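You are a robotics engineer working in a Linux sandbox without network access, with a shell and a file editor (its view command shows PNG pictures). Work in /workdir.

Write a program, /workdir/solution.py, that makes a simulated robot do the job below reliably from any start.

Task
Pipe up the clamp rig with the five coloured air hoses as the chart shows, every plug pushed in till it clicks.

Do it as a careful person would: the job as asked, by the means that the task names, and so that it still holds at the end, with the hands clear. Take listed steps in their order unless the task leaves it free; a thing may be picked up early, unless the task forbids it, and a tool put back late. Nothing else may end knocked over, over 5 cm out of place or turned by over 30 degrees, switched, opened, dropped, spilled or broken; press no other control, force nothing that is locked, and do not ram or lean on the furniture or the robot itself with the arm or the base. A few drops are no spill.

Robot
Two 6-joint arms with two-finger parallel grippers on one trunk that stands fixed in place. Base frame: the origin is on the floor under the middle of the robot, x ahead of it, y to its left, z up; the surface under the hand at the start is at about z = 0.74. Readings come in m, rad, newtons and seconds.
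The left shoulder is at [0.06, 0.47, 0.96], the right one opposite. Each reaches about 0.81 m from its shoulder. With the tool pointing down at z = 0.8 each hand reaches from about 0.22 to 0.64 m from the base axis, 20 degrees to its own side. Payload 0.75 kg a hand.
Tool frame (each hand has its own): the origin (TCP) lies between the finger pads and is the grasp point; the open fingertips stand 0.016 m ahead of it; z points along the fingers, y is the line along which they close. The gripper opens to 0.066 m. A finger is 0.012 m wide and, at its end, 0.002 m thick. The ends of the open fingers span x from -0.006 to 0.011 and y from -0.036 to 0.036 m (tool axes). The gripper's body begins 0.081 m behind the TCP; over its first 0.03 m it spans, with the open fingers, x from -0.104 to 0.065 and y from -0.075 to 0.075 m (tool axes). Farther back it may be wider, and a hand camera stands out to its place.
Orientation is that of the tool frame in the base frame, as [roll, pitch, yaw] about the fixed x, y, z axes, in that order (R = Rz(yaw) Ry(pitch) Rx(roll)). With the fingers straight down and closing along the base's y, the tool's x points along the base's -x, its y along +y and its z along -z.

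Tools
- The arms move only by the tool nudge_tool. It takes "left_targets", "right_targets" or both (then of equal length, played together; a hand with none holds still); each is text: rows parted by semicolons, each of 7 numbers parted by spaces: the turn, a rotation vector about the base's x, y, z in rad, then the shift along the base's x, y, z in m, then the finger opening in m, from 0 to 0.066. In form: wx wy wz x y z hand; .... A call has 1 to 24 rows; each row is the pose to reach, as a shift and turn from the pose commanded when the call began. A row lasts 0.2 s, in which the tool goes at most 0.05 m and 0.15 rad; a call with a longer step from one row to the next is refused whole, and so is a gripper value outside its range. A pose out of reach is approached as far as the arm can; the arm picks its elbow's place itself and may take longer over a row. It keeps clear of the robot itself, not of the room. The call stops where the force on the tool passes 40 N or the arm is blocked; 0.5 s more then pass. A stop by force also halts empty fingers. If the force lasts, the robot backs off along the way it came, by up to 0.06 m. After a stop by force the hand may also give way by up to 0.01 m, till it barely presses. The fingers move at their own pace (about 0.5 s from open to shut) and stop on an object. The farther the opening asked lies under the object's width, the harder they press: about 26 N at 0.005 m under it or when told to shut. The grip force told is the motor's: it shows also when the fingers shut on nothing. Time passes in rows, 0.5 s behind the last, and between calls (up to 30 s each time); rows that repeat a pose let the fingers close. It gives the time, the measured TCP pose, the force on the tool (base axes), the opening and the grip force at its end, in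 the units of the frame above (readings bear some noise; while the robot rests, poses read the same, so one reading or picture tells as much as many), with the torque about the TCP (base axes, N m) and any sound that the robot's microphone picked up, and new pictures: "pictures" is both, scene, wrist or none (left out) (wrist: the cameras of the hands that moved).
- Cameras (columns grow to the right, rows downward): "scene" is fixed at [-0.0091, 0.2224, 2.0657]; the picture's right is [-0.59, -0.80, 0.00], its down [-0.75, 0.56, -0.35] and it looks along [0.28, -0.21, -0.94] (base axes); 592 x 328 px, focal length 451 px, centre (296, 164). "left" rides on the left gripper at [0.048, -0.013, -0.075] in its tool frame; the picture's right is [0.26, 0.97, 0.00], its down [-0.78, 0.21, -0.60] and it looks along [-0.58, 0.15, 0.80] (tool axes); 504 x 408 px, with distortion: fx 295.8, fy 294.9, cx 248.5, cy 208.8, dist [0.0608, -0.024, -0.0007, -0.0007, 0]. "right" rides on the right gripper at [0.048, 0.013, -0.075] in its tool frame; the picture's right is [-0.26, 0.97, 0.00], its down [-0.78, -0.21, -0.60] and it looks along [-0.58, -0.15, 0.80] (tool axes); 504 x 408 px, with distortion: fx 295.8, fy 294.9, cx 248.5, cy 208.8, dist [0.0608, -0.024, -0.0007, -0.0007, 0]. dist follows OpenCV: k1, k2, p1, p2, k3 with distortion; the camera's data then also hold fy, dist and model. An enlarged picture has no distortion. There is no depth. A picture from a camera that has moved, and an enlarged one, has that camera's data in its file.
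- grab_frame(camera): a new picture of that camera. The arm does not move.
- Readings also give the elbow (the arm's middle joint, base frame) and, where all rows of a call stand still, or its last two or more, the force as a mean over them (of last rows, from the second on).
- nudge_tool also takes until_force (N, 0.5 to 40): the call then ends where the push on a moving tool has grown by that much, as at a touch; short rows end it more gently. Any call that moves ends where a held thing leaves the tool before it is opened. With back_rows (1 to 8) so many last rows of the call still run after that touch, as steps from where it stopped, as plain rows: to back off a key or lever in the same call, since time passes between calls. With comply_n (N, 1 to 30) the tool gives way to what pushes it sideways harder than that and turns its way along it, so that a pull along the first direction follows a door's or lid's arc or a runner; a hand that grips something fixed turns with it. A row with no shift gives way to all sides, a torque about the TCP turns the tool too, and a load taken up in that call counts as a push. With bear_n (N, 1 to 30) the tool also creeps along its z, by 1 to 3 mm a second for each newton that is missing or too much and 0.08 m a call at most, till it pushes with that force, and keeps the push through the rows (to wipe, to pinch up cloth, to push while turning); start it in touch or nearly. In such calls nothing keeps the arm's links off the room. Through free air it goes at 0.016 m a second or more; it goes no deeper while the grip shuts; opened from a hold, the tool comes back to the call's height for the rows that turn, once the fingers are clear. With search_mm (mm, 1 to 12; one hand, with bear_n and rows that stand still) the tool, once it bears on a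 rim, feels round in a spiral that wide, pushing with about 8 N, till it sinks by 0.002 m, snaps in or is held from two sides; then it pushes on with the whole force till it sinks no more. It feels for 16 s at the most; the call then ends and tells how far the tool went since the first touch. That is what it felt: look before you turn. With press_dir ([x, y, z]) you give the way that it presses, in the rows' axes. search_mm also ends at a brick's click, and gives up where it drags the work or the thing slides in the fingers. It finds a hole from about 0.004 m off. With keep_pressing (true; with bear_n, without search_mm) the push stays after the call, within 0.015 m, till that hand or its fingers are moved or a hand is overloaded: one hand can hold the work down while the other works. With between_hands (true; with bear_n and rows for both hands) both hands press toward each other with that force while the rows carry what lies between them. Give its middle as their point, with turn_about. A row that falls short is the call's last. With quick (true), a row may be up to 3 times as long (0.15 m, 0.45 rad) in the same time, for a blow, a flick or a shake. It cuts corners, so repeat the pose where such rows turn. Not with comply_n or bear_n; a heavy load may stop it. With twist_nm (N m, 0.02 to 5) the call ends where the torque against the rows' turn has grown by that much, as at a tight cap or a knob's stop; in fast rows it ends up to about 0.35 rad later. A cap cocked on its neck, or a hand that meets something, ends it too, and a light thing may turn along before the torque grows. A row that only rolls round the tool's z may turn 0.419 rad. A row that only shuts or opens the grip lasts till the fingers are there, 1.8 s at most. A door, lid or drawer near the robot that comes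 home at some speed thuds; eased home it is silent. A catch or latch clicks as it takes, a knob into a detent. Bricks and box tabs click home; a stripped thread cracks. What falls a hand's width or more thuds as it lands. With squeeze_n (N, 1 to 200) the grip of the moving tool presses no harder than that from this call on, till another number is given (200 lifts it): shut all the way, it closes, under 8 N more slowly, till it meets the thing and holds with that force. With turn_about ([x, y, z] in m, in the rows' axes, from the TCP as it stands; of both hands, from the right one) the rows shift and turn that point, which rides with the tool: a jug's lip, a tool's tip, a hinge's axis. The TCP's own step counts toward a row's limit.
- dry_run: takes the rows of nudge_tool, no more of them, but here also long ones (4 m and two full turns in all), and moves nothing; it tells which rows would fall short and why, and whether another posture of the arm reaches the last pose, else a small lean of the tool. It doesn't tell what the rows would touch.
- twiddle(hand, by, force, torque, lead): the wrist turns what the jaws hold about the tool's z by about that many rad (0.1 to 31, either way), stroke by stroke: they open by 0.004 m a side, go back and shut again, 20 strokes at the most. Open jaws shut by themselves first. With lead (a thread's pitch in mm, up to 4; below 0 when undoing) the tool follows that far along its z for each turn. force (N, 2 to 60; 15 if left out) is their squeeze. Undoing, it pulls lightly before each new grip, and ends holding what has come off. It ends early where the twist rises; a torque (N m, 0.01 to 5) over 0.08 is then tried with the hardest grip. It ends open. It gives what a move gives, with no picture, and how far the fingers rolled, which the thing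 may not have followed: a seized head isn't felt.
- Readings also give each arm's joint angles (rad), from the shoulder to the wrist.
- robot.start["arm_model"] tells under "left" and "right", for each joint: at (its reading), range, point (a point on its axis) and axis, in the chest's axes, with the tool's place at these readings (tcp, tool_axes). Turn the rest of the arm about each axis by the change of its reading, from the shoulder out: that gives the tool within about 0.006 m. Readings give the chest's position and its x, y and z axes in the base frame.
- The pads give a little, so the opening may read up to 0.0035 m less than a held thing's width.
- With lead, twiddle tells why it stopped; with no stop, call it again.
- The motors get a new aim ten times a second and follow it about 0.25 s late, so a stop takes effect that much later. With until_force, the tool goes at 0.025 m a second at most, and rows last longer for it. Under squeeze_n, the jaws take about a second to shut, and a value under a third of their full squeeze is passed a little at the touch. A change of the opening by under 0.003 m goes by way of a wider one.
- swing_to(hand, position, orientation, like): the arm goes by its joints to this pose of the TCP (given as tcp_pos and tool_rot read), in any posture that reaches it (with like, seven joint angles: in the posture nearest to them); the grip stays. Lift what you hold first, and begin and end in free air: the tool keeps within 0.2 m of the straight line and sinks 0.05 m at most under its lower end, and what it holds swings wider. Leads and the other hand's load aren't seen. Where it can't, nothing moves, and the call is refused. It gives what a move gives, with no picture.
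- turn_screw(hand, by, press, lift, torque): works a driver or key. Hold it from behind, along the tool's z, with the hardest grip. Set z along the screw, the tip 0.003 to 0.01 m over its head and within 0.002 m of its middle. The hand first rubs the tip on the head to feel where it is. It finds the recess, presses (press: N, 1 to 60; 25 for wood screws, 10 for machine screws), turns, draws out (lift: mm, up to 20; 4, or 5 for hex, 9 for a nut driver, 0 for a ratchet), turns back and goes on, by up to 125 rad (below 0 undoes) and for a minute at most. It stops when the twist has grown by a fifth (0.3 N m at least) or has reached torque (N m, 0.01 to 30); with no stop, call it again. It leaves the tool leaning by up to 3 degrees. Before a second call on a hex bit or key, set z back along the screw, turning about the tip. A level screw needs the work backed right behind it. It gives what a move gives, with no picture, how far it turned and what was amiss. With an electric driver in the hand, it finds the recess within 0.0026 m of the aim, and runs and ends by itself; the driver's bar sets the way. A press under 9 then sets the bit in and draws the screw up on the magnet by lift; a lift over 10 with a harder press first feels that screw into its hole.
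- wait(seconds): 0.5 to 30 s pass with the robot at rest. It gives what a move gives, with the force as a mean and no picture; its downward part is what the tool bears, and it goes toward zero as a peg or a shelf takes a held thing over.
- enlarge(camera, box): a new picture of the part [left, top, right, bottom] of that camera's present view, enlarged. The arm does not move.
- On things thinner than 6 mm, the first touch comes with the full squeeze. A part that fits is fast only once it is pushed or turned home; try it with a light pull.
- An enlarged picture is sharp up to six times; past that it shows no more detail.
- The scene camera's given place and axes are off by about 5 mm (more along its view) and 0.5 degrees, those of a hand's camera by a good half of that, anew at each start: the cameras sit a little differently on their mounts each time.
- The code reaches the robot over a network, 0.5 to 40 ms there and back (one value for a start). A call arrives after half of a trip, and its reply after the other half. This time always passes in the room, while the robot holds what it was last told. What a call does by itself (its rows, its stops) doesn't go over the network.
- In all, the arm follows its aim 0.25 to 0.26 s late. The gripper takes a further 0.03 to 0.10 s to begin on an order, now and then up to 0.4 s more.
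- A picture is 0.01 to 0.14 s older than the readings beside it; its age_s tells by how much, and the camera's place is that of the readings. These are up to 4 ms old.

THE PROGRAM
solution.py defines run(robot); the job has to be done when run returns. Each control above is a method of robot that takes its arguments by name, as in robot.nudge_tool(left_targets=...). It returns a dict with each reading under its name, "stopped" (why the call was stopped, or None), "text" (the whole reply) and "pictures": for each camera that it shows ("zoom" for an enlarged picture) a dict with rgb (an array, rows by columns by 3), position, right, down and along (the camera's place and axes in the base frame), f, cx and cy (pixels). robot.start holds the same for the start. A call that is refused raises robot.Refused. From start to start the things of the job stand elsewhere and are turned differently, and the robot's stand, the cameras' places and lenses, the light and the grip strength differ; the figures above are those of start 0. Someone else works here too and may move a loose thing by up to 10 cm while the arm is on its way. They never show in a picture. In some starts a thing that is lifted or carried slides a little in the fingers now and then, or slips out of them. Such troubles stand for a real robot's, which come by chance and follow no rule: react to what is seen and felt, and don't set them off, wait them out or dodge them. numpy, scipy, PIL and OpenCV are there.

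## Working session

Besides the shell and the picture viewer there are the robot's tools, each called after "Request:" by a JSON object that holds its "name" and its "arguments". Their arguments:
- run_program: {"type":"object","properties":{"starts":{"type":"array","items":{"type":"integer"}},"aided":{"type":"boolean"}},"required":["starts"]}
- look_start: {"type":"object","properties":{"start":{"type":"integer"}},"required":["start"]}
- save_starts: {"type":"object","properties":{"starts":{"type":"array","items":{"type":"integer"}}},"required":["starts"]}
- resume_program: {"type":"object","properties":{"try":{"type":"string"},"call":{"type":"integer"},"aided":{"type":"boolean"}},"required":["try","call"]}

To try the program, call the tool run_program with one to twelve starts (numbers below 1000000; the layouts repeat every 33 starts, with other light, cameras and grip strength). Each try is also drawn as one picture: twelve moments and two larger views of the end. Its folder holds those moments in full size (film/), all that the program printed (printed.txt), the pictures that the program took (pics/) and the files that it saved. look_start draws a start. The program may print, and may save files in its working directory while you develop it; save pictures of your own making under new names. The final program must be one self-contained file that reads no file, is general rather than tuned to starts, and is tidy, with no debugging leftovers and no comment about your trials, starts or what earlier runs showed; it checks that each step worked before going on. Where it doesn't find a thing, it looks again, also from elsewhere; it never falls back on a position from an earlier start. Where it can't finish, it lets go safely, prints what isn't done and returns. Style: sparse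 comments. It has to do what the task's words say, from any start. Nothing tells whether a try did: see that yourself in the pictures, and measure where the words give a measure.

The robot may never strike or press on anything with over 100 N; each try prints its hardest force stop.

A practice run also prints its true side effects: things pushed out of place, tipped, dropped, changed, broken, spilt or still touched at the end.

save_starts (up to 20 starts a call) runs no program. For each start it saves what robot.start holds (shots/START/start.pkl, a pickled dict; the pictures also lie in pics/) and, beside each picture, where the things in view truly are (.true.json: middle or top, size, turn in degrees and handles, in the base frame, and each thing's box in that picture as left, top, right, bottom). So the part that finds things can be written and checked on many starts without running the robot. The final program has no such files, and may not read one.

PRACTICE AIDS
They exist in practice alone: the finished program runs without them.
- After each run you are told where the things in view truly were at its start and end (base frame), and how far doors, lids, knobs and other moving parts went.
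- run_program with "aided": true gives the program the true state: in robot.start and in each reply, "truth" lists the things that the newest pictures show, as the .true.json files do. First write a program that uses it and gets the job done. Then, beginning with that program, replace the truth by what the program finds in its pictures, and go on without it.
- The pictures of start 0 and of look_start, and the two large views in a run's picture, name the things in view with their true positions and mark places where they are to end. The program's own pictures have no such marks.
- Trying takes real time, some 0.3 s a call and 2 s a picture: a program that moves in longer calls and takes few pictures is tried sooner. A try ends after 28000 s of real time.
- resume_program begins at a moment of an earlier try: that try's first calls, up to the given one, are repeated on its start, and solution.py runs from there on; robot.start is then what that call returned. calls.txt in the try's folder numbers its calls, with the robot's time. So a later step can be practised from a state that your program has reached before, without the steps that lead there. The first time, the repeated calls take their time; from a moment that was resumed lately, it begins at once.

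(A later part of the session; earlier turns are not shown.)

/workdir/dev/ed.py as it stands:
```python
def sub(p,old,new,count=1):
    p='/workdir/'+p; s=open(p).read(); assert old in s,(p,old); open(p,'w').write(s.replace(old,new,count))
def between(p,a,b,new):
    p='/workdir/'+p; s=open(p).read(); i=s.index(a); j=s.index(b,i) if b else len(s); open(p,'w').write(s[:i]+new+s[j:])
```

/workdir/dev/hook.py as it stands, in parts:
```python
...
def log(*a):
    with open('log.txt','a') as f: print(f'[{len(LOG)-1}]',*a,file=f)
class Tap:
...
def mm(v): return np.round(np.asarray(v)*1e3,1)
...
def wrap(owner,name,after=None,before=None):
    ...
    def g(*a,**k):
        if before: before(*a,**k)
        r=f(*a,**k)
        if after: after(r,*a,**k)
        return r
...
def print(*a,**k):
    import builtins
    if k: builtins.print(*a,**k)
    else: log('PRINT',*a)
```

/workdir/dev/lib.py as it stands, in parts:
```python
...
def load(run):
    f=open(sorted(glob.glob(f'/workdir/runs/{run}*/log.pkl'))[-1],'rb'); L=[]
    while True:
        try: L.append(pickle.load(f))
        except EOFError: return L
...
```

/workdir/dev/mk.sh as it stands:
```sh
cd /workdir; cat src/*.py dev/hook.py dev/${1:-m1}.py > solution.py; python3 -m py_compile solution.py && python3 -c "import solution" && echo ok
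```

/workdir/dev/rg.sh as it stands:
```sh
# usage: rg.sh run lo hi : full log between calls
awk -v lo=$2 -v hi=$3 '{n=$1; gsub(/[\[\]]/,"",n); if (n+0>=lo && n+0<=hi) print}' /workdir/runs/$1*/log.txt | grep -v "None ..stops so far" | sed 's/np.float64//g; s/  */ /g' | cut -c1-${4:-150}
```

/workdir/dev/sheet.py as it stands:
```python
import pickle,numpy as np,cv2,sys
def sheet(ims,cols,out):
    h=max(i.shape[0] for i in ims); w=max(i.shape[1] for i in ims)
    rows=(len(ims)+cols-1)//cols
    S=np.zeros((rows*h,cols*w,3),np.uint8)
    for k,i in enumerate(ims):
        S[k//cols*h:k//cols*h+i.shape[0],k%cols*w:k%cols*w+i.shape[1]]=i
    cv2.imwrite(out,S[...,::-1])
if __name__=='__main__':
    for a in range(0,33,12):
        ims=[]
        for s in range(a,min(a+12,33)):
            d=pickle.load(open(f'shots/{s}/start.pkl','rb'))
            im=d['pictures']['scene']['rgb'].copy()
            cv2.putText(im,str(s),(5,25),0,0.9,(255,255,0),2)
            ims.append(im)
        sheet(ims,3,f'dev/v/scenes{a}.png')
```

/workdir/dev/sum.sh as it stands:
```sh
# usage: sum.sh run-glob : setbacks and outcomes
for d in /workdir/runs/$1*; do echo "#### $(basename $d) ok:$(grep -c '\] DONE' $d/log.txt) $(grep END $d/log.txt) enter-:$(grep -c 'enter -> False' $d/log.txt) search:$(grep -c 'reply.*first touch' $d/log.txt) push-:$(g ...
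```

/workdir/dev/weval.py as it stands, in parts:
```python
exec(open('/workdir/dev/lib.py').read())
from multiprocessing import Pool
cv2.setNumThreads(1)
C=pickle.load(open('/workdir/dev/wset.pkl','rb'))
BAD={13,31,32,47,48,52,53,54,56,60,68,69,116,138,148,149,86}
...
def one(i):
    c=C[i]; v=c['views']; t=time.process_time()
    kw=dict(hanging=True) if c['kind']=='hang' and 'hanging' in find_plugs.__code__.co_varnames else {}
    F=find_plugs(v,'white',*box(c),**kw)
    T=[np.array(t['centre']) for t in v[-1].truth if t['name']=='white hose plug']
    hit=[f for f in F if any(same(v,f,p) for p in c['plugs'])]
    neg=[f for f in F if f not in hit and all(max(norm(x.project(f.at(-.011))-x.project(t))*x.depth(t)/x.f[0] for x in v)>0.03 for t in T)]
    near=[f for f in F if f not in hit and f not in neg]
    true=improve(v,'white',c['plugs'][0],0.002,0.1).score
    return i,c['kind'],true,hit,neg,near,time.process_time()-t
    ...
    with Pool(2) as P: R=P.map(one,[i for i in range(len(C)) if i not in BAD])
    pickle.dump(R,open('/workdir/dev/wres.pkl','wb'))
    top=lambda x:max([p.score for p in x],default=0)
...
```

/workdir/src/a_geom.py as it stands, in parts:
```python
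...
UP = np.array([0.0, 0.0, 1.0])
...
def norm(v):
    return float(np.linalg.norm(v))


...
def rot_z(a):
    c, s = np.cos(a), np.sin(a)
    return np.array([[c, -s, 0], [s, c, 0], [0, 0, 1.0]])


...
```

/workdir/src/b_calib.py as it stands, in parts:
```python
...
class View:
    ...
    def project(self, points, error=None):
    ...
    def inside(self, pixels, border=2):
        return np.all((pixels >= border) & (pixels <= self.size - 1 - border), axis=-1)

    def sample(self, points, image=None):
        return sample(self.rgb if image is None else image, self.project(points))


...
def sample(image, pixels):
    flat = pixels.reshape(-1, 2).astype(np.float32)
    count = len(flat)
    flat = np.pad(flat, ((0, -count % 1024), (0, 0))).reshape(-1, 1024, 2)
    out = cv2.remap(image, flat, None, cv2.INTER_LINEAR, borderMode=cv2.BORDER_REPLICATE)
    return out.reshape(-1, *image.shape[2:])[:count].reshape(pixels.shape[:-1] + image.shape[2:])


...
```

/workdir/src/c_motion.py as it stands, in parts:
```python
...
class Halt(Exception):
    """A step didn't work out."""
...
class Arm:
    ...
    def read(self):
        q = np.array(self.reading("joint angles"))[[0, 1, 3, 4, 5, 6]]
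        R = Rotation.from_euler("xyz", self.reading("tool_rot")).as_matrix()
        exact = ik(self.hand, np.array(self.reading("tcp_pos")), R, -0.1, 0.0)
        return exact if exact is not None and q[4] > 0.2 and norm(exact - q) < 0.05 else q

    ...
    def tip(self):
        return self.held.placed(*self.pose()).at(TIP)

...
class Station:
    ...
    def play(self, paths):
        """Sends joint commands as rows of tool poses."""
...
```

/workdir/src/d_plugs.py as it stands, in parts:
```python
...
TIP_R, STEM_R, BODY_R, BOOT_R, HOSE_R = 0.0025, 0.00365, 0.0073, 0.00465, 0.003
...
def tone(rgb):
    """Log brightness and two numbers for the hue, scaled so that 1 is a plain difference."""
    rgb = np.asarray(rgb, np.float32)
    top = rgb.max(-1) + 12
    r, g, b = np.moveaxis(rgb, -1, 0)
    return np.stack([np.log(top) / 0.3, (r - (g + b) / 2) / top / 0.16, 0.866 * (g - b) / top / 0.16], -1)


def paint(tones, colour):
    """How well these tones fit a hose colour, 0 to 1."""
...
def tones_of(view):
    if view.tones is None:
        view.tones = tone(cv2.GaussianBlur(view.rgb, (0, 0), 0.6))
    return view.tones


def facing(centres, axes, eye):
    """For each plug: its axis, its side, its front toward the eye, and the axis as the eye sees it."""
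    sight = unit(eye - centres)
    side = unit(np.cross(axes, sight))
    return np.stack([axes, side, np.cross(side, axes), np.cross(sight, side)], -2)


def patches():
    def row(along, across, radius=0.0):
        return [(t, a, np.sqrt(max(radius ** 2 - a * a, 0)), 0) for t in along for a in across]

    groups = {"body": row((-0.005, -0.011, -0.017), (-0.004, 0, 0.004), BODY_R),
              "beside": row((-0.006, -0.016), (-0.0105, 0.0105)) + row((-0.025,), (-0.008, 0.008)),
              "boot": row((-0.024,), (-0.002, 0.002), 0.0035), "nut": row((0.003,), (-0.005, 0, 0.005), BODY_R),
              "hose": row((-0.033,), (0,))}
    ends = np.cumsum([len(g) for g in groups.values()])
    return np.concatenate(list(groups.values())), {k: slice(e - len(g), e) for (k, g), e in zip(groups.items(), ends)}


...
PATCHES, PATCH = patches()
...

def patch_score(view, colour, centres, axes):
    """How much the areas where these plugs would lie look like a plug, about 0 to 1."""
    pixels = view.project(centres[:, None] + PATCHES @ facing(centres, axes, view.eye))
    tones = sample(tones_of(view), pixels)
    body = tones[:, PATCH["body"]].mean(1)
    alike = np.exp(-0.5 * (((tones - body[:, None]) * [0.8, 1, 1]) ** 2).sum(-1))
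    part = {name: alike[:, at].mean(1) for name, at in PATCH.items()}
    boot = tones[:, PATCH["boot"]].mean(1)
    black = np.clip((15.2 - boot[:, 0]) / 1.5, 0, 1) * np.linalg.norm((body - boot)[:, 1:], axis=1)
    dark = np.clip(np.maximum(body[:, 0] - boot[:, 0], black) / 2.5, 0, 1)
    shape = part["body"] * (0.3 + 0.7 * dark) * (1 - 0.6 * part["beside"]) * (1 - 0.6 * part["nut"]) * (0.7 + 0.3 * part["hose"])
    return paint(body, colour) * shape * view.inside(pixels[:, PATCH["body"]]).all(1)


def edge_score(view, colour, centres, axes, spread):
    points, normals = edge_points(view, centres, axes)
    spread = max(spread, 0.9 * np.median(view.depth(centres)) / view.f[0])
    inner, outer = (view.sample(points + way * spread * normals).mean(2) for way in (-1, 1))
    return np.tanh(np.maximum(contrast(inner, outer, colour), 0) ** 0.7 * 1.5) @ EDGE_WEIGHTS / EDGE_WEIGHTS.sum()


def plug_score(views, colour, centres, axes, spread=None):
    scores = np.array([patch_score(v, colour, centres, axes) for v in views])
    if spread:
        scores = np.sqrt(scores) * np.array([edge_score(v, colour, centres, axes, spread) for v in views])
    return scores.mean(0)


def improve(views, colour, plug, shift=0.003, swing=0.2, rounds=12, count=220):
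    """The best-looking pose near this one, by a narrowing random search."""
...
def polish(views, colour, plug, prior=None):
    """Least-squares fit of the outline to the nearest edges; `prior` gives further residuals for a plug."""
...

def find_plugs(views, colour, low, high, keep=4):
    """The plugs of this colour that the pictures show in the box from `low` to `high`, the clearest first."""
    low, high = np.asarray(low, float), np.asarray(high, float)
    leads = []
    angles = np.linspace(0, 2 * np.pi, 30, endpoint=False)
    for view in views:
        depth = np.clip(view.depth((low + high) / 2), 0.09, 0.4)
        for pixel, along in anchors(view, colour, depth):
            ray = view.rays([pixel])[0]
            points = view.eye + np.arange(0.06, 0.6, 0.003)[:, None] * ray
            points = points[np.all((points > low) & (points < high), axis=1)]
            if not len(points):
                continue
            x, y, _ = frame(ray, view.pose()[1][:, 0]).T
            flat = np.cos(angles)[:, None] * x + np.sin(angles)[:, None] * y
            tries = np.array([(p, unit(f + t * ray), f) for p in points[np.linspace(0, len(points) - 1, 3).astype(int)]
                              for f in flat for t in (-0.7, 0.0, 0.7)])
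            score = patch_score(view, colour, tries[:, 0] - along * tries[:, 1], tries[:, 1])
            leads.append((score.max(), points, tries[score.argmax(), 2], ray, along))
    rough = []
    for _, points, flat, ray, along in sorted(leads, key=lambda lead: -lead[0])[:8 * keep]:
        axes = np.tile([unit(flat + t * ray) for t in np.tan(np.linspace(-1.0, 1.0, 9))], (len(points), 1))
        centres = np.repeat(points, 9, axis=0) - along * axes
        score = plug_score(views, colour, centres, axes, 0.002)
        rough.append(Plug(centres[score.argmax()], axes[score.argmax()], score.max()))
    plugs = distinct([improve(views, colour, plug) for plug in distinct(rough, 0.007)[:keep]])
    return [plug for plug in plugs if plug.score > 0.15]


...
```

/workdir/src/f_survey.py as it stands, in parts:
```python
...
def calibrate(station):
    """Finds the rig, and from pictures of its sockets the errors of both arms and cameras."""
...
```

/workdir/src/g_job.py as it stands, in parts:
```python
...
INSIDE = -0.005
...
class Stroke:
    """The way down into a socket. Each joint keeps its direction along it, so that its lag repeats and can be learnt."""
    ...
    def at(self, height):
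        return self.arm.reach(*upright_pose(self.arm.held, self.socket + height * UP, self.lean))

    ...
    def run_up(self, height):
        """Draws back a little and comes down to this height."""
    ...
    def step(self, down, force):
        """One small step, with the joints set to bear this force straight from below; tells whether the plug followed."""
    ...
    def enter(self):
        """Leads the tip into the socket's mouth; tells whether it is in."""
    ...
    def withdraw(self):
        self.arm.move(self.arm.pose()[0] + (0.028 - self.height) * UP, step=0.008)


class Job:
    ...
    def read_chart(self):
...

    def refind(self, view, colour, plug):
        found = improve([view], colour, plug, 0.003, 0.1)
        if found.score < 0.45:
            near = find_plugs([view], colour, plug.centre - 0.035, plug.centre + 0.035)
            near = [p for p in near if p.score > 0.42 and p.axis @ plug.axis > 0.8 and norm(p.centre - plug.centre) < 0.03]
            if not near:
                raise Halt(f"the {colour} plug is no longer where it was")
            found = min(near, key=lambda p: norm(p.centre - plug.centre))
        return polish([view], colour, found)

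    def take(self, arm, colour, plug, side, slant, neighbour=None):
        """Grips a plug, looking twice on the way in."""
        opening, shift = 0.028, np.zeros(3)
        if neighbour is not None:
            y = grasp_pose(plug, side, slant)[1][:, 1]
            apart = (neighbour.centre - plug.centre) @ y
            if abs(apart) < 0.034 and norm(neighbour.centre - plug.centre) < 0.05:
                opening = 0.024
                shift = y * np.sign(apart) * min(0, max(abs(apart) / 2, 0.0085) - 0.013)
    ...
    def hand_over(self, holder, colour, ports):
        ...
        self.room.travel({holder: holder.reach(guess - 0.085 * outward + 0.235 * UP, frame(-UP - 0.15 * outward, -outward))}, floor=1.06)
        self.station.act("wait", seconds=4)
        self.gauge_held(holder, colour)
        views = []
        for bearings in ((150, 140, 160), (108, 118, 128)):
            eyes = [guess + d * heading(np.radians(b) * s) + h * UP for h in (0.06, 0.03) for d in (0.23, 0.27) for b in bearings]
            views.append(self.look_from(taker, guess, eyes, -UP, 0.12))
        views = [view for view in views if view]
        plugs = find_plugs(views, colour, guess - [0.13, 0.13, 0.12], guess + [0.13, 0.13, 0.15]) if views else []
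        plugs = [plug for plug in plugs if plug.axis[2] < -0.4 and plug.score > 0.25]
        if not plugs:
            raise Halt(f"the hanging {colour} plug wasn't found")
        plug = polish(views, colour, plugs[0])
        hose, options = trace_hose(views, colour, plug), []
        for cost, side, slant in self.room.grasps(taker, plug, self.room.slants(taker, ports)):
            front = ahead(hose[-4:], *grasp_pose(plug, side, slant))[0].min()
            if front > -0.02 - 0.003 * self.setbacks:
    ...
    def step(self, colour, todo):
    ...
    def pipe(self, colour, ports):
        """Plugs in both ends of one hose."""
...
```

```bash
cd /workdir; cat > dev/wfeat.py <<'E'
exec(open('/workdir/dev/lib.py').read())
C=pickle.load(open('/workdir/dev/wset.pkl','rb')); R=pickle.load(open('/workdir/dev/wres.pkl','rb'))
def row(along, across, radius=0.0): return np.array([(t, a, np.sqrt(max(radius ** 2 - a * a, 0)), 0) for t in along for a in across])
G=dict(body=row((-0.005, -0.011, -0.017), (-0.004, 0, 0.004), BODY_R),beside=row((-0.006, -0.016), (-0.0105, 0.0105)),
 boot=row((-0.024,), (-0.002, 0.002), 0.0035),bootside=row((-0.025,),(-0.008,0.008)),nut=row((0.003,), (-0.005, 0, 0.005), BODY_R),
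 hose=row((-0.033,-0.038), (0,)),hoseside=row((-0.035,),(-0.0065,0.0065)),stem=row((0.015,),(-0.0018,0.0018)),stemside=row((0.015,),(-0.007,0.007)),front=row((0.025,),(0,)))
def feats(v,p):
    B=facing(p.centre[None],p.axis[None],v.eye)[0]; T={k:sample(tones_of(v),v.project(p.centre+g@B)) for k,g in G.items()}
    m={k:t.mean(0) for k,t in T.items()}; b=m['body']
    ridge=lambda a,s:np.sqrt(max(((a-s[0])*(a-s[1])).sum(),0))
    return dict(bodyL=b[0],paint=paint(b,'white'),spread=np.sqrt((((T['body']-b)*[.8,1,1])**2).sum(1).mean()),boot=m['boot'][0],b_boot=b[0]-m['boot'][0],h_boot=m['hose'][0]-m['boot'][0],
      side_min=T['bootside'][:,0].min()-m['boot'][0],side_max=T['bootside'][:,0].max()-m['boot'][0],h_b=abs(m['hose'][0]-b[0]),hhue=norm(m['hose'][1:]-b[1:]),b_nut=b[0]-m['nut'][0],b_stem=b[0]-m['stem'][0],
      nuthue=norm(m['nut'][1:]),stemhue=norm(m['stem'][1:]),stemL=m['stem'][0],nutL=m['nut'][0],nut_boot=m['nut'][0]-m['boot'][0],
      stemridge=ridge(m['stem'],T['stemside']),stemfront=norm(m['stem']-m['front']),hoseridge=ridge(m['hose'],T['hoseside']),bodyridge=ridge(b,T['beside'].reshape(2,2,3).mean(0)),
      edge=edge_score(v,'white',p.centre[None],p.axis[None],0.0005)[0],patch=patch_score(v,'white',p.centre[None],p.axis[None])[0])
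P=[feats(v,C[r[0]]['plugs'][0]) for r in R for v in C[r[0]]['views']]; H=[feats(v,C[r[0]]['plugs'][0]) for r in R if r[1]=='hang' for v in C[r[0]]['views']]
N=[max((feats(v,p) for v in C[r[0]]['views']),key=lambda f:f['patch']) for r in R for p in r[4] if p.score>.2]
print(len(P),len(H),len(N))
for k in P[0]: print(f'{k:10}',*[np.percentile([f[k] for f in X],q).round(2) for X,q in ((P,[2,10,50,90,98]),(H,[10,50,90]),(N,[10,50,90]))])
E
python3 dev/wfeat.py
```

```text
194 62 137
bodyL      [15.72 16.06 17.26 18.1  18.37] [15.96 16.54 17.43] [16.22 17.18 17.77]
paint      [0.95 0.97 0.99 1.   1.  ] [0.97 0.98 0.99] [0.84 0.97 1.  ]
spread     [0.06 0.1  0.25 0.54 0.69] [0.1  0.3  0.53] [0.06 0.26 0.86]
boot       [12.08 12.41 13.21 14.01 14.97] [12.57 13.28 13.98] [12.72 14.07 15.52]
b_boot     [2.51 3.07 3.89 4.71 5.  ] [2.93 3.29 3.97] [2.   2.75 4.33]
h_boot     [-0.54  2.76  3.81  4.79  5.09] [2.89 3.39 4.05] [0.92 2.54 3.52]
side_min   [-0.9   0.75  2.25  4.1   4.94] [1.56 2.4  3.84] [-1.45  0.7   2.01]
side_max   [0.04 1.75 2.81 4.45 5.19] [2.24 3.23 4.24] [1.01 2.38 3.81]
h_b        [0.01 0.06 0.23 1.03 4.83] [0.06 0.21 0.44] [0.07 0.41 1.84]
hhue       [0.01 0.01 0.04 0.11 0.21] [0.01 0.05 0.11] [0.02 0.22 0.72]
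b_nut      [0.75 1.08 1.85 2.54 3.09] [0.8  1.31 2.1 ] [0.29 1.65 3.96]
b_stem     [1.31 1.79 2.41 3.33 3.72] [1.83 2.23 2.8 ] [-0.29  0.79  3.54]
nuthue     [0.01 0.04 0.13 0.28 0.42] [0.1  0.19 0.29] [0.2  1.45 3.16]
stemhue    [0.02 0.05 0.14 0.4  0.78] [0.1  0.27 0.44] [0.1  0.38 2.93]
stemL      [13.21 13.71 14.54 15.88 16.46] [13.76 14.34 14.84] [13.45 16.09 17.57]
nutL       [14.16 14.46 15.26 16.26 16.67] [14.7  15.18 15.85] [13.3  15.55 16.99]
nut_boot   [0.75 1.41 2.08 2.7  3.21] [1.35 1.89 2.53] [-0.87  1.32  2.91]
stemridge  [0.   0.   1.47 3.19 3.81] [1.76 2.56 3.18] [0.   0.23 2.26]
stemfront  [0.19 0.39 1.82 3.17 3.74] [1.79 2.72 3.11] [0.14 1.57 4.01]
hoseridge  [0.   0.   1.52 2.72 3.8 ] [0.   0.89 1.9 ] [0.   0.   0.64]
bodyridge  [0.   0.57 1.74 2.49 3.25] [0.22 0.87 1.83] [0.   0.84 2.44]
edge       [0.41 0.56 0.68 0.76 0.82] [0.52 0.62 0.7 ] [0.35 0.44 0.56]
patch      [0.27 0.32 0.52 0.71 0.79] [0.29 0.42 0.57] [0.38 0.53 0.71]
```

```bash
cd /workdir; cp -r src src_024; python3 - <<'E'
exec(open('/workdir/dev/ed.py').read())
f='src/d_plugs.py'
sub(f,'''              "beside": row((-0.006, -0.016), (-0.0105, 0.0105)) + row((-0.025,), (-0.008, 0.008)),
              "boot": row((-0.024,), (-0.002, 0.002), 0.0035), "nut": row((0.003,), (-0.005, 0, 0.005), BODY_R),
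              "hose": row((-0.033,), (0,))}''','''              "beside": row((-0.006, -0.016), (-0.0105, 0.0105)), "beside boot": row((-0.025,), (-0.008, 0.008)),
              "boot": row((-0.024,), (-0.002, 0.002), 0.0035), "nut": row((0.003,), (-0.005, 0, 0.005), BODY_R),
              "hose": row((-0.033,), (0,)), "stem": row((0.014,), (-0.0018, 0.0018))}''')
between(f,'def patch_score','def edge_score','''def patch_score(view, colour, centres, axes):
    """How much the areas where these plugs would lie look like a plug, about 0 to 1."""
    pixels = view.project(centres[:, None] + PATCHES @ facing(centres, axes, view.eye))
    tones = sample(tones_of(view), pixels)
    mean = {name: tones[:, at].mean(1) for name, at in PATCH.items()}
    body, boot = mean["body"], mean["boot"]
    alike = np.exp(-0.5 * (((tones - body[:, None]) * [0.8, 1, 1]) ** 2).sum(-1))
    part = {name: alike[:, at].mean(1) for name, at in PATCH.items()}
    if colour == "white":
        # It may be as grey as what is behind it, so it is told by the shades that follow each other along it.
        shape = (1 - 0.15 * part["beside"]) * np.clip(0.4 + 0.3 * (mean["beside boot"] - boot)[:, 0], 0.5, 1)
        for name, shade, weight in (("hose", 0, 0.6), ("boot", 3.8, 0.95), ("nut", 1.8, 0.7), ("stem", 2.4, 0.6)):
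            off = (mean[name] - body + [shade, 0, 0]) / [1.2, 0.7, 0.7]
            shape *= 1 - weight + weight * np.exp(-0.5 * (off ** 2).sum(1))
    else:
        black = np.clip((15.2 - boot[:, 0]) / 1.5, 0, 1) * np.linalg.norm((body - boot)[:, 1:], axis=1)
        dark = np.clip(np.maximum(body[:, 0] - boot[:, 0], black) / 2.5, 0, 1)
        shape = ((0.3 + 0.7 * dark) * (1 - 0.4 * part["beside"] - 0.2 * part["beside boot"]) * (1 - 0.6 * part["nut"])
                 * (0.7 + 0.3 * part["hose"]))
    return paint(body, colour) * part["body"] * shape * view.inside(pixels[:, PATCH["body"]]).all(1)


''')
sub(f,'''def find_plugs(views, colour, low, high, keep=4):
    """The plugs of this colour that the pictures show in the box from `low` to `high`, the clearest first."""''','''def find_plugs(views, colour, low, high, toward=None, keep=4):
    """The plugs of this colour in the box from `low` to `high`, the clearest first; `toward` is about where they point."""''')
sub(f,'''    leads = []
    angles =''','''
    def allowed(axes):
        return 1 if toward is None else axes @ toward > 0.5

    leads = []
    angles =''')
sub(f,'''score = patch_score(view, colour, tries[:, 0] - along * tries[:, 1], tries[:, 1])''','''score = patch_score(view, colour, tries[:, 0] - along * tries[:, 1], tries[:, 1]) * allowed(tries[:, 1])''')
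sub(f,'''score = plug_score(views, colour, centres, axes, 0.002)
        rough''','''score = plug_score(views, colour, centres, axes, 0.002) * allowed(axes)
        rough''')
sub('dev/weval.py',"kw=dict(hanging=True) if c['kind']=='hang' and 'hanging' in find_plugs.__code__.co_varnames else {}","kw=dict(toward=-UP) if c['kind']=='hang' else dict(toward=c['plugs'][0].axis) if c['kind']=='ref' else {}")
E
export OMP_NUM_THREADS=1 OPENBLAS_NUM_THREADS=1; time python3 dev/weval.py | sed 's/np.float64//g; s/np.float32//g'
```

```text
hang 31 true [0.37 0.39 0.47 0.64] found 30 first 30 neg [0.18 0.22 0.24] near [0.   0.24 0.44] cpu 7.6
   weak [(83, (0.44), 0, (0.2), (0.44))]
loc 23 true [0.37 0.43 0.54 0.65] found 23 first 23 neg [0.   0.27 0.29] near [0.   0.25 0.29] cpu 5.3
   weak []
ref 86 true [0.18 0.38 0.55 0.72] found 81 first 80 neg [0.   0.2  0.37] near [0.17 0.29 0.5 ] cpu 1.7
   weak [(6, (0.49), 0, (0.17), (0.21)), (20, (0.18), 0, 0, (0.18)), (33, (0.5), (0.29), 0, (0.5)), (34, (0.48), 0, (0.33), (0.48)), (57, (0.27), 0, 0, (0.31)), (96, (0.32), 0, 0, (0.31))]
real	5m21.456s
user	8m9.360s
sys	0m12.508s
```

```bash
cd /workdir; python3 - <<'E'
exec(open('/workdir/dev/ed.py').read())
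f='src/g_job.py'
between(f,'    def refind','    def take','''    def refind(self, view, colour, plug):
        found = improve([view], colour, plug, 0.003, 0.1)
        if found.score < 0.5:
            near = find_plugs([view], colour, plug.centre - 0.035, plug.centre + 0.035, plug.axis)
            near = [p for p in near if p.axis @ plug.axis > 0.8 and norm(p.centre - plug.centre) < 0.03]
            found = max([found] + near, key=lambda p: p.score - 5 * norm(p.centre - plug.centre))
        if found.score < (0.3 if colour == "white" else 0.4):
            raise Halt(f"the {colour} plug is no longer where it was")
        return polish([view], colour, found)

''')
sub(f,"guess + [0.13, 0.13, 0.15]) if views","guess + [0.13, 0.13, 0.15], -UP) if views")
E
cat dev/ent.py; for s in 0 8 27 5 11 22 30 17; do python3 dev/ent.py 024_start$s; done 2>&1 | cut -c1-200 | head -70
```

```text
import re,sys,glob
import numpy as np
for d in sorted(glob.glob('/workdir/runs/'+sys.argv[1]+'*')):
    T=re.sub(' +',' ',open(d+'/log.txt').read()).split('\n')
    for i,l in enumerate(T):
        if 'enter -> False' in l:
            b=T[max(0,i-22):i]; held=[x for x in b if ' held ' in x][-1]; so=[x for x in b if 'socket' in x][-1]; run=[x for x in b if 'tip run' in x][-1]
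            a=T[i+1:i+22]; went=[x for x in a if 'first touch' in x][0]; h2=[x for x in a if ' held ' in x][:1]; ff=[x for x in a if 'feel_for' in x][:1]; pu=[x for x in a if 'push ->' in x][:1]
            g=lambda p,s:(re.search(p,s) or [0,'?'])[1]
            w=g(r'first touch: (\[.*?\])',went); w=np.round(np.array(eval(w))*1e3,1) if w!='?' else w
            print(d[22:],l.split()[0],held.split()[2][0],l.split()[4],'sl',g(r'slant (\S+)',held),g(r'(s=\S+)',held),'so',g(r'socket (.*)',so),'at',g(r'False \w (\[.*?\])',l),'went',w,'sl',h2 and g(r'slant (\S+)',h2[0]),ff and ff[0].split()[3][0],'end',pu and g(r'push -> \w+ \w (\[.*?\])',pu[0]))
t0 [93] r P sl 57.2 s=0.66 so [-1.9 0.2 0.5] at [ 0.5 1.1 -1.6] went [-0.7 -1.6 -7.6] sl ? T end [ -0.5 -0.6 -12.7]
t8 [364] l C sl 57.1 s=0.58 so [-0.2 0.1 -0.1] at [-0.9 -2.4 -0.6] went [-7.   3.2 -7.8] sl ? T end [ -0.6 1.4 -12.3]
t27 [90] r P sl 57.5 s=0.68 so [-0.8 0.9 -0.2] at [-1.2 2.4 -1.3] went [ 1.2  1.8 -2.1] sl 69.4 F end []
t27 [139] l S sl 49.6 s=0.71 so [ 0.1 0.1 -0.6] at [-0.1 0.2 -0.8] went [ 2.1 -3.6 -7.6] sl ? T end [ -0.1 0.4 -11.3]
t27 [223] l B sl 50.3 s=0.57 so [ 0. -0.1 0.1] at [ 0. -0. -0.8] went [ 1.2 -3.6 -8.3] sl ? T end [ 0.1 1.1 -12.7]
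t27 [482] l D sl 50.8 s=0.57 so [-0.4 0. 0.1] at [-0.8 -0.5 -0.6] went [ 4.  -1.5 -6.1] sl ? T end [ -1.8 0.4 -11.5]
t5 [479] l D sl 42.5 s=0.56 so [-0.3 -0.5 -0. ] at [-0.7 0. -1.5] went [-1.4  2.6 -1.5] sl 38.4 F end []
t11 [197] l B sl 59.1 s=0.62 so [-0.5 0.7 0. ] at [ 0.3 -1. 0.8] went [ 2.  -3.3 -3.3] sl 69.1 F end []
t11 [212] l B sl 69.5 s=0.65 so [-0. -0.1 -0.4] at [-0.4 -0.7 0.8] went [ 1.6  0.8 -1.3] sl 85.4 F end []
t11 [230] l B sl 85.3 s=0.57 so None at [ 0.7 -1. 1. ] went [-0.9 -0.7 -6.2] sl ? [] end []
t11 [366] l A sl 56.2 s=0.63 so [-0.6 0.4 0. ] at [ 1.3 -0.9 0.3] went [-1.9 -1.  -6.8] sl ? T end [ -0.1 0.1 -11.3]
t11 [452] l C sl 56.4 s=0.58 so [-1.7 -0.6 0.2] at [-1.3 -0.4 0.3] went [ 4.7 -1.4 -7.4] sl ? T end [ -2.2 0. -11.5]
t11 [551] l D sl 53.4 s=0.48 so [-1.1 0.4 -0.2] at [-1.4 -0.1 0.9] went [ 0.3  1.5 -2.7] sl 42.0 F end []
t22 [531] l D sl 61.4 s=0.63 so [-0.1 -0.3 0.2] at [-2. -1.2 -0.5] went [ 3.1  0.8 -2.2] sl 72.9 F end []
t22 [548] l D sl 69.9 s=0.57 so [-0.4 -0.2 -0. ] at [-0.5 0.2 -0.7] went [ 2.9 -1.1 -5.9] sl ? T end [ -0.9 0.3 -11.6]
t30 [353] l C sl 50.1 s=0.53 so [ 0. 0. -0.1] at [-1.7 0.3 -0.4] went [ 5.1 -1.1 -7.6] sl ? T end [ -1.6 1.4 -11.2]
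t30 [505] l D sl 50.2 s=0.64 so [-0.1 -0.2 -0.2] at [-2.2 0.4 -0.1] went [-1.4  2.  -4.3] sl 78.2 F end []
t30 [522] l D sl 76.3 s=0.67 so [-0.6 0.1 -0.9] at [ 0.2 -0.1 2. ] went [ 1.3 -2.1 -3.7] sl 105.1 F end []
t17 [116] l S sl 49.4 s=0.61 so [-0. -0.1 -0.5] at [-0.6 -0.3 -0.9] went [ 4.8 -0.7 -5.9] sl ? T end [ -1.5 0. -11.4]
t17 [727] r 4 sl 54.6 s=0.52 so None at [ 1.7 0.9 -0.9] went [-3.2  1.7 -5.7] sl ? F end []
t17 [749] r 4 sl 57.3 s=0.58 so None at [-0.2 1.1 -1.2] went [-4.1 -3.3 -5.4] sl ? F end []
t17 [796] l D sl 54.4 s=0.70 so [-0.5 0.3 -0.1] at [-2.3 -1.6 -0.9] went [-2.3  1.4 -2.1] sl 73.2 F end []
t17 [811] l D sl 73.1 s=0.58 so [-0.8 -1.1 0.7] at [-0.4 -0.2 -0.3] went [ 4.  -1.6 -7.6] sl ? F end []
```

```bash
cd /workdir; sed -n 75,278p src/b_calib.py | awk '/^def gauge_socket/,0' | head -90; cat dev/t42.py
```

```text
def gauge_socket(view, guess):
    """A near socket's place from the two edges of its brass ring, whose size tells the distance; or None."""
    pixel = find_socket(view, guess, 0.008, 0.008)
    if pixel is None:
        return None
    ray = view.rays([pixel])[0]
    centre = view.eye + ray * ((guess - view.eye) @ ray)
    ways = np.array([heading(a) for a in np.linspace(0, 2 * np.pi, 48, endpoint=False)])
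    brass = yellowness(cv2.GaussianBlur(view.rgb, (0, 0), 1.0))
    offsets = np.arange(-14, 15) * 0.0001
    for _ in range(3):
        rims, pixels, normals = [], [], []
        for radius, sign in zip(RING, (1, -1)):
            rim = radius * ways + RING_HEIGHT * (sign * ways @ ray < 0)[:, None] * UP
            profile = view.sample(centre + rim + offsets[:, None, None] * ways, brass)
            slope = sign * (profile[4:] - profile[:-4])
            for j, i in enumerate(slope.argmax(0)):
                if 0 < i < len(slope) - 1 and slope[i, j] > 0.3 * np.median(slope.max(0)):
                    edge = centre + rim[j] + (offsets[i + 2] + 0.0001 * peak_offset(slope[i - 1:i + 2, j])) * ways[j]
                    at, on = view.project(np.array([edge, edge + 0.0001 * np.cross(UP, ways[j])]))
                    rims.append(rim[j])
                    pixels.append(at)
                    normals.append(unit(on - at)[::-1] * [1, -1] * (0.3 + 0.7 * norm(np.cross(ways[j], unit(ray * [1, 1, 0])))))
        if len(rims) < 40:
            return None
        scale = 0.2 + 0.00004 * view.f[0] / view.depth(centre)
        fit = least_squares(lambda c: ((view.project(c + np.array(rims)) - pixels) * normals).sum(1) / scale, centre,
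                            loss="cauchy", x_scale=0.001)
        centre = fit.x
    return centre if np.median(np.abs(fit.fun)) < 1.5 and norm(centre - guess) < 0.012 else None


def is_open(view, centre):
    """Whether the picture shows this socket with its dark mouth free."""
    pixel = find_socket(view, centre, 0.008)
    if pixel is None:
        return False
    circle = np.array([heading(a) for a in np.arange(12) * np.pi / 6])
    mouth, ring = (np.median(view.sample(view.on_level([pixel], centre[2]) + r * circle).mean(1)) for r in (0.002, 0.0075))
    return mouth < 0.55 * ring


def peak_offset(three):
    a, b, c = three
    return float(np.clip(0.5 * (a - c) / min(a - 2 * b + c, -1e-9), -0.5, 0.5))


def note_sockets(view, reach=0.005):
    """Adds the sockets that show in this picture to the calibration; returns how many."""
    found = [(s, find_socket(view, view.cal.to_world(s), reach)) for s in SOCKETS]
    found = [(s, pixel) for s, pixel in found if pixel is not None]
    if found:
        view.cal.marks.append((view, np.array([s for s, _ in found]), np.array([p for _, p in found]), 0.7, False))
    return len(found)


# Outline of a fingertip as its camera sees it: tool x, y beyond the pad, tool z.
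FINGERTIP = np.array([[13.6, 11.3, -10], [7.9, 0.25, 16], [-2.1, 0.1, 16], [-11.3, 2.6, -10]]) / 1000


def note_fingertips(views):
    """Adds the fingertips, seen in several pictures with the same opening, to the calibration."""
    view = views[0]
    grey = np.log(np.percentile([v.rgb.mean(2) for v in views], 70, axis=0).astype(np.float32) + 10)
    grey = cv2.GaussianBlur(grey, (0, 0), 1.2)
    slope = np.dstack([cv2.Sobel(grey, -1, 1, 0), cv2.Sobel(grey, -1, 0, 1)])
    for side in (1, -1):
        corners = (FINGERTIP + [0, view.opening / 2, 0]) * [1, side, 1]
        u = view.project(view.tool_to_world(corners))
        steps = np.linspace(0.05, 0.45, 10)[:, None]
        edges = [(u[1] + steps * (u[0] - u[1]), u[1] - u[0]), (u[1] + (0.1 + 1.6 * steps) * (u[2] - u[1]), u[2] - u[1]),
                 (u[2] + steps * (u[3] - u[2]), u[3] - u[2])]
        shift = np.zeros(2)
        for span, step in ((36, 1.5), (1.5, 0.25)):
            shifts = shift + np.array(list(itertools.product(np.arange(-span, span + 0.01, step), repeat=2)))
            scores = [np.maximum(sample(slope, shifts[:, None] + at) @ (side * unit([-d[1], d[0]])), 0).mean(1) for at, d in edges]
            total = np.prod(scores, axis=0)
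            shift = shifts[total.argmax()]
        if total.max() > 0.1:
            view.cal.marks.append((view, corners[1:3], u[1:3] + shift, 0.5, True))

# estimated against true offset of the held plug from its socket, at the last socket picture
exec(open('/workdir/dev/lib.py').read())
import re
R_=[]
for d in sorted(glob.glob('runs/'+sys.argv[1]+'*')):
    run=d[5:]; T=re.sub(' +',' ',open(d+'/log.txt').read()).split('\n'); L,cal,V=views(run)
    seated=[np.array(x['centre']) for v in list(V.values())[-6:] for x in v.truth if 'plug' in x['name']]
    o=np.mean([c-PORTS[min(PORTS,key=lambda n:norm(cal.port(n)[:2]-c[:2]))] for c in seated if c[2]<0.815 and c[2]>0.79],axis=0)-[0,0,0.0085]
    for i,l in enumerate(T):
        m=re.search(r'enter -> (\w+) (\w)',l)
        if not m: continue
        port=m[2]; b=T[max(0,i-25):i]
        j=max(k for k,x in enumerate(b) if 'socket' in x); n=int(b[j].split()[0][1:-1]); v=V[n]
        if 'None' in b[j]: continue
        hl=[x for x in b[:j] if ' held ' in x][-1]; hn=int(hl.split()[0][1:-1])
        tip=np.array(re.search(r'tip \[(.*?)\]',hl)[1].split(),float)/1e3; sl,y=np.radians([float(x) for x in re.search(r'slant (\S+) y (\S+)',hl).groups()])
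        ax=unit([np.sin(sl),y,np.cos(sl)]); P=Plug(tip-TIP*ax,ax).placed(*v.pose()[2:])
        s=gauge_socket(v,P.at(TIP)-0.009*UP)
        tr=[x for x in v.truth if 'plug' in x['name'] and norm(x['centre']-P.centre)<0.03 and x['centre'][2]>0.815]
        if s is None or not tr: continue
        tr=min(tr,key=lambda x:norm(x['centre']-P.centre))
        e=(P.centre-s)-(tr['centre']-(o+PORTS[port])); f=unit((s-v.eye)*[1,1,0])
        R_.append((v.hand=='left',m[1]=='True',e@f*1e3,e@np.cross(UP,f)*1e3*-MIRROR[v.hand],e[2]*1e3,tr['tilt'],dg(np.arccos(-P.axis[2])),dg(np.arcsin(unit(v.eye-s)[2])),int(run[9:])))
X=np.array(R_,float); print('cols: fw, side, z, true tilt, est tilt, elevation')
for h in (1,0):
    for ok in (1,0):
        Y=X[(X[:,0]==h)&(X[:,1]==ok)]; print('left' if h else 'right',ok,len(Y),Y[:,2:8].mean(0).round(1),Y[:,2:8].std(0).round(1))
for s in np.unique(X[:,8]):
    print(int(s),*[X[(X[:,8]==s)&(X[:,0]==h)][:,2:6].mean(0).round(1) for h in (1,0)])
print(X[X[:,1]==0][:,[8,0,2,3,4,5]].round(1).tolist())
```

```bash
cd /workdir; for a in "024_start30 490 505" "024_start22 519 531" "024_start27 128 139" "024_start27 212 223" "024_start11 186 197" "024_start8 352 364" "024_start17 784 796"; do echo "# $a"; sh dev/rg.sh $a 100 | grep "tip\|socket" | sed 's/tip //; s/ F .*\] / /' | cut -c1-90; done
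```

```text
# 024_start30 490 505
[495] held left [26.3 -0.5 27.6] slant 50.2 y -0.6 s=0.64 w=13.4 | [ 417.3 -171. 839.4] ti
[496] run [0.5 3.8 2.1] 10.0 lag [ 4. -11. -6. -7. -7. 4.]
[497] socket [-1.8 1.1 0.3]
[498] run [ 0.4 -0.1 4.2] 8.0 lag [ 4. -15. -3. -5. -6. 4.]
[499] socket [-0.1 -0.2 -0.2]
[500] run [-0.6 -0.3 6.2] 3.0 lag [ 3. -12. -7. -2. -4. -1.]
[501] [-0.7 -0.2 5.7] 0.0
[502] [-2.7 0.8 0.5] 2.0
[503] [-2.6 0.5 -0.2] 2.0
[504] [-2.2 0.2 -0.1] 4.0
[505] [-2.2 0.4 -0.1] 6.0
# 024_start22 519 531
[519] run [ 1.8 -1.6 12.5] 10.0 lag [ 2. -13. -10. -5. -6. 1.]
[520] socket None
[521] run [ 0.3 -0.4 8.5] 8.0 lag [ 2. -14. -5. -12. -8. 9.]
[522] socket [-2. -1. 0.9]
[523] run [-0.5 -0.2 6.7] 6.0 lag [ 2. -13. -6. -12. -8. 9.]
[524] socket [-0.1 -0.3 0.2]
[525] run [-1. -0.3 3.2] 3.0 lag [ 2. -12. -8. -12. -7. 8.]
[526] run [ 0.4 -0.4 3.3] 3.0 lag [ 2. -13. -6. -12. -8. 9.]
[527] [-0.4 -3.2 4.5] 0.0
[528] [-2.3 -1.6 -0.2] 2.0
[529] [-2. -1.8 -0.2] 2.0
[530] [-1.9 -1.8 -0.4] 4.0
[531] [-2. -1.2 -0.5] 6.0
# 024_start27 128 139
[129] held left [26.2 -0.4 27.1] slant 49.6 y 0.1 s=0.71 w=13.1 | [466.2 98. 845.4] tilt 1
[130] run [-0.8 -0.1 10.9] 10.0 lag [ 5. -3. 2. 4. -8. -1.]
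[131] socket [-1.3 -1.4 2. ]
[132] run [-0.1 0.2 6.2] 8.0 lag [ 4. -4. 2. 4. -6. -2.]
[133] socket [ 0.1 0.1 -0.6]
[134] run [-0.3 -0.1 2.6] 3.0 lag [ 4. -4. 1. 1. -6. 2.]
[135] [-0.6 0.2 -0.1] 0.0
[136] [-0.1 -0.2 -0.3] 0.0
[137] [ 0.2 -0.2 -0.7] 2.0
[138] [ 0.1 -0.3 -0.7] 4.0
[139] [-0.1 0.2 -0.8] 6.0
# 024_start27 212 223
[212] held left [25.4 -0.2 31.3] slant 50.3 y 0.0 s=0.57 w=13.1 | [359.3 -14.5 835.2] tilt
[213] run [-2.5 0.4 7.5] 10.0 lag [ 0. -3. -2. -9. 1. 5.]
[214] socket [-2.4 -0.7 1.1]
[215] run [0.1 0.5 6.7] 8.0 lag [ 0. -4. -2. -11. 2. 7.]
[216] socket [ 0. -0.1 0.1]
[217] run [0. 0.2 3. ] 3.0 lag [ 1. -4. -1. -6. 1. 2.]
[218] [0.2 0.3 1.4] 0.0
[219] [-0.1 0.2 -0.4] 0.0
[220] [ 0.1 -0.2 -0.5] 0.0
[221] [ 0.3 -0.3 -0.7] 2.0
[222] [ 0.2 -0.2 -0.7] 4.0
[223] [ 0. -0. -0.8] 6.0
# 024_start11 186 197
[188] held left [28.2 0.2 29.5] slant 59.1 y 0.4 s=0.62 w=13.2 | [460.1 -18.6 835.9] tilt 
[189] run [ 1.1 -1.5 10.6] 10.0 lag [ 2. -6. -12. 14. 11. -18.]
[190] socket [-0.5 0.7 0. ]
[191] run [-0.6 0.5 2.7] 3.0 lag [ 2. -5. -14. 11. 11. -15.]
[192] run [-0.3 -0.8 3.2] 3.0 lag [ 2. -6. -13. 9. 8. -11.]
[193] [ 0.2 -1.1 3.2] 0.0
[194] [ 0.1 -0.7 0.9] 2.0
[195] [ 0.2 -0.7 1. ] 2.0
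[196] [ 0.2 -0.8 0.9] 4.0
[197] [ 0.3 -1. 0.8] 6.0
# 024_start8 352 364
[352] held left [30.2 -0.5 29.5] slant 57.1 y -0.2 s=0.58 w=13.4 | [ 415.4 -111.2 829.9] t
[353] run [ 1.7 -3.2 19.4] 10.0 lag [ 1. -6. -11. -8. -1. 2.]
[354] socket None
[355] run [0.3 2. 6.3] 8.0 lag [ 2. -5. -13. -10. -1. 5.]
[356] socket [-2.6 -2.3 2.3]
[357] run [-0.4 0.4 5.3] 6.0 lag [ 2. -6. -13. -10. -2. 6.]
[358] socket [-0.2 0.1 -0.1]
[359] run [ 0.1 -0.5 2.3] 3.0 lag [ 2. -8. -9. -12. -5. 7.]
[360] [-0.1 -0.4 0. ] 0.0
[361] [ 0. -2. -0.6] 0.0
[362] [-0.2 -3.1 -0.6] 2.0
[363] [-0.2 -3. -0.6] 4.0
[364] [-0.9 -2.4 -0.6] 6.0
# 024_start17 784 796
[784] held left [28.3 -0.4 24. ] slant 54.3 y -0.2 s=0.63 w=13.2 | [ 404.6 -161.3 836.4] t
[786] held left [28.3 -0.5 24. ] slant 54.4 y -0.3 s=0.70 w=13.2 | [ 408.1 -163.5 837.1] t
[787] run [ 2.5 -1.9 11.2] 10.0 lag [ 0. -18. 9. -20. -16. 15.]
[788] socket [-2.7 -1.1 2.3]
[789] run [-0.2 2.4 2. ] 8.0 lag [ 1. -18. 0. -13. -11. 9.]
[790] socket [-0.5 0.3 -0.1]
[791] run [-0.1 0.6 4.9] 3.0 lag [ 0. -16. -2. -10. -12. 7.]
[792] [-0.6 -1.9 5.3] 0.0
[793] [-3. 0.1 -0.4] 2.0
[794] [-2.6 -1. -0.7] 2.0
[795] [-2.3 -1.4 -0.8] 4.0
[796] [-2.3 -1.6 -0.9] 6.0
```

```bash
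cd /workdir; python3 - <<'E'
exec(open('/workdir/dev/ed.py').read())
f='src/g_job.py'
between(f,'    def run_up','    def step(self, down','''    def run_up(self, height):
        """Draws back a little and comes down to this height in one motion."""
        arm, top = self.arm, self.at(height + 0.014)
        slack = self.way * np.maximum(2 * arm.band + 0.005 - np.abs(top - self.at(height)), 0)
        rows = [top - slack] * 2 + [self.at(height + 0.014 * k) - slack * k * k for k in (0.7, 0.45, 0.25, 0.1, 0.03, 0.0)]
        arm.station.play({arm: [q + self.lag for q in rows]})
        self.runs += 1
        self.lag += (arm.command - arm.read() - self.lag) / min(self.runs, 2.5)
        arm.sag = self.lag - self.way * arm.band

    def dab(self):
        """The same motion, carried on into the socket's mouth."""
        top = self.at(0.016)
        slack = self.way * np.maximum(2 * self.arm.band + 0.005 - np.abs(top - self.at(0.002)), 0)
        rows = [top - slack] * 2 + [self.at(0.002 + 0.014 * k) - slack * k * k for k in (0.7, 0.45, 0.25, 0.1, 0.0)]
        self.arm.station.play({self.arm: [q + self.lag for q in rows + [self.at(h) for h in (0, -0.002, -0.004, -0.006)]]})

''')
between(f,'    def enter','    def push','''    def enter(self):
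        """Dabs the tip at the likeliest place of the mouth, striking off where it meets the rim; tells whether it is in."""
        grid = np.mgrid[-10:11, -10:11, 0:1].reshape(3, -1).T * 0.0003
        places = self.socket + grid @ rot_z(self.lean).T
        belief = np.exp(-0.5 * (((grid[:, :2] + [0.0002, 0]) / [0.0012, 0.0007]) ** 2).sum(1))

        def fits(points):
            return np.exp(-(cdist(points[:, :2], places[:, :2]) / 0.0012) ** 2)

        for _ in range(4):
            self.socket = places[(fits(places) @ belief).argmax()]
            for k in range(5):
                self.run_up(0.003)
                if self.miss < 0.0007 + 0.0002 * k:
                    break
            self.dab()
            force = 3.0
            while force < 8 and self.height > INSIDE and (self.height < -0.0005 or force < 4):
                force += 0 if self.step(0.002, force) else 2
            if self.height <= INSIDE:
                return True
            belief *= 1 - 0.9 * fits(self.arm.tip[None])[0]
        return False

''')
E
cat > dev/m2.py <<'E'
def enter_old(self):
    for k in range(5):
        self.run_up(0.003)
        if self.miss < 0.0007 + 0.0002 * k: break
    force = 0.0
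    while force < 7 and self.height > INSIDE:
        force += 0 if self.step(0.002, force) else 2
    log('  old ->',self.height <= INSIDE,self.port,mm(self.arm.tip-self.socket))
    return self.height <= INSIDE
wrap(Stroke,'dab',lambda r,s: log('     tip dab',mm(s.arm.tip-s.socket)))
lu=Job.line_up; seen=set()
def line_up(j,arm,colour,port,socket,lean):
    if port not in seen:
        seen.add(port)
        for k in range(6 if arm.hand=='left' else 2):
            s=lu(j,arm,colour,port,socket,lean); socket=s.socket
            (enter_old if k%3==1 else Stroke.enter)(s)
            if j.station.clicked: log('CLICK'); raise Halt('click')
            s.withdraw()
    return lu(j,arm,colour,port,socket,lean)
Job.line_up=line_up
def run(robot):
    tap=Tap(robot)
    try:
        job=Job(tap); calibrate(job.station); chart=job.read_chart()
        for c in ('green','white'):
            job.pipe(c,chart[c]); log('DONE' if all(p in job.room.seated for p in chart[c]) else 'FAILED',c)
    except Exception: log(traceback.format_exc())
    tap.grab_frame(camera='scene'); log('END',NOW['t'])
E
sh dev/mk.sh m2
```

```text
ok
```

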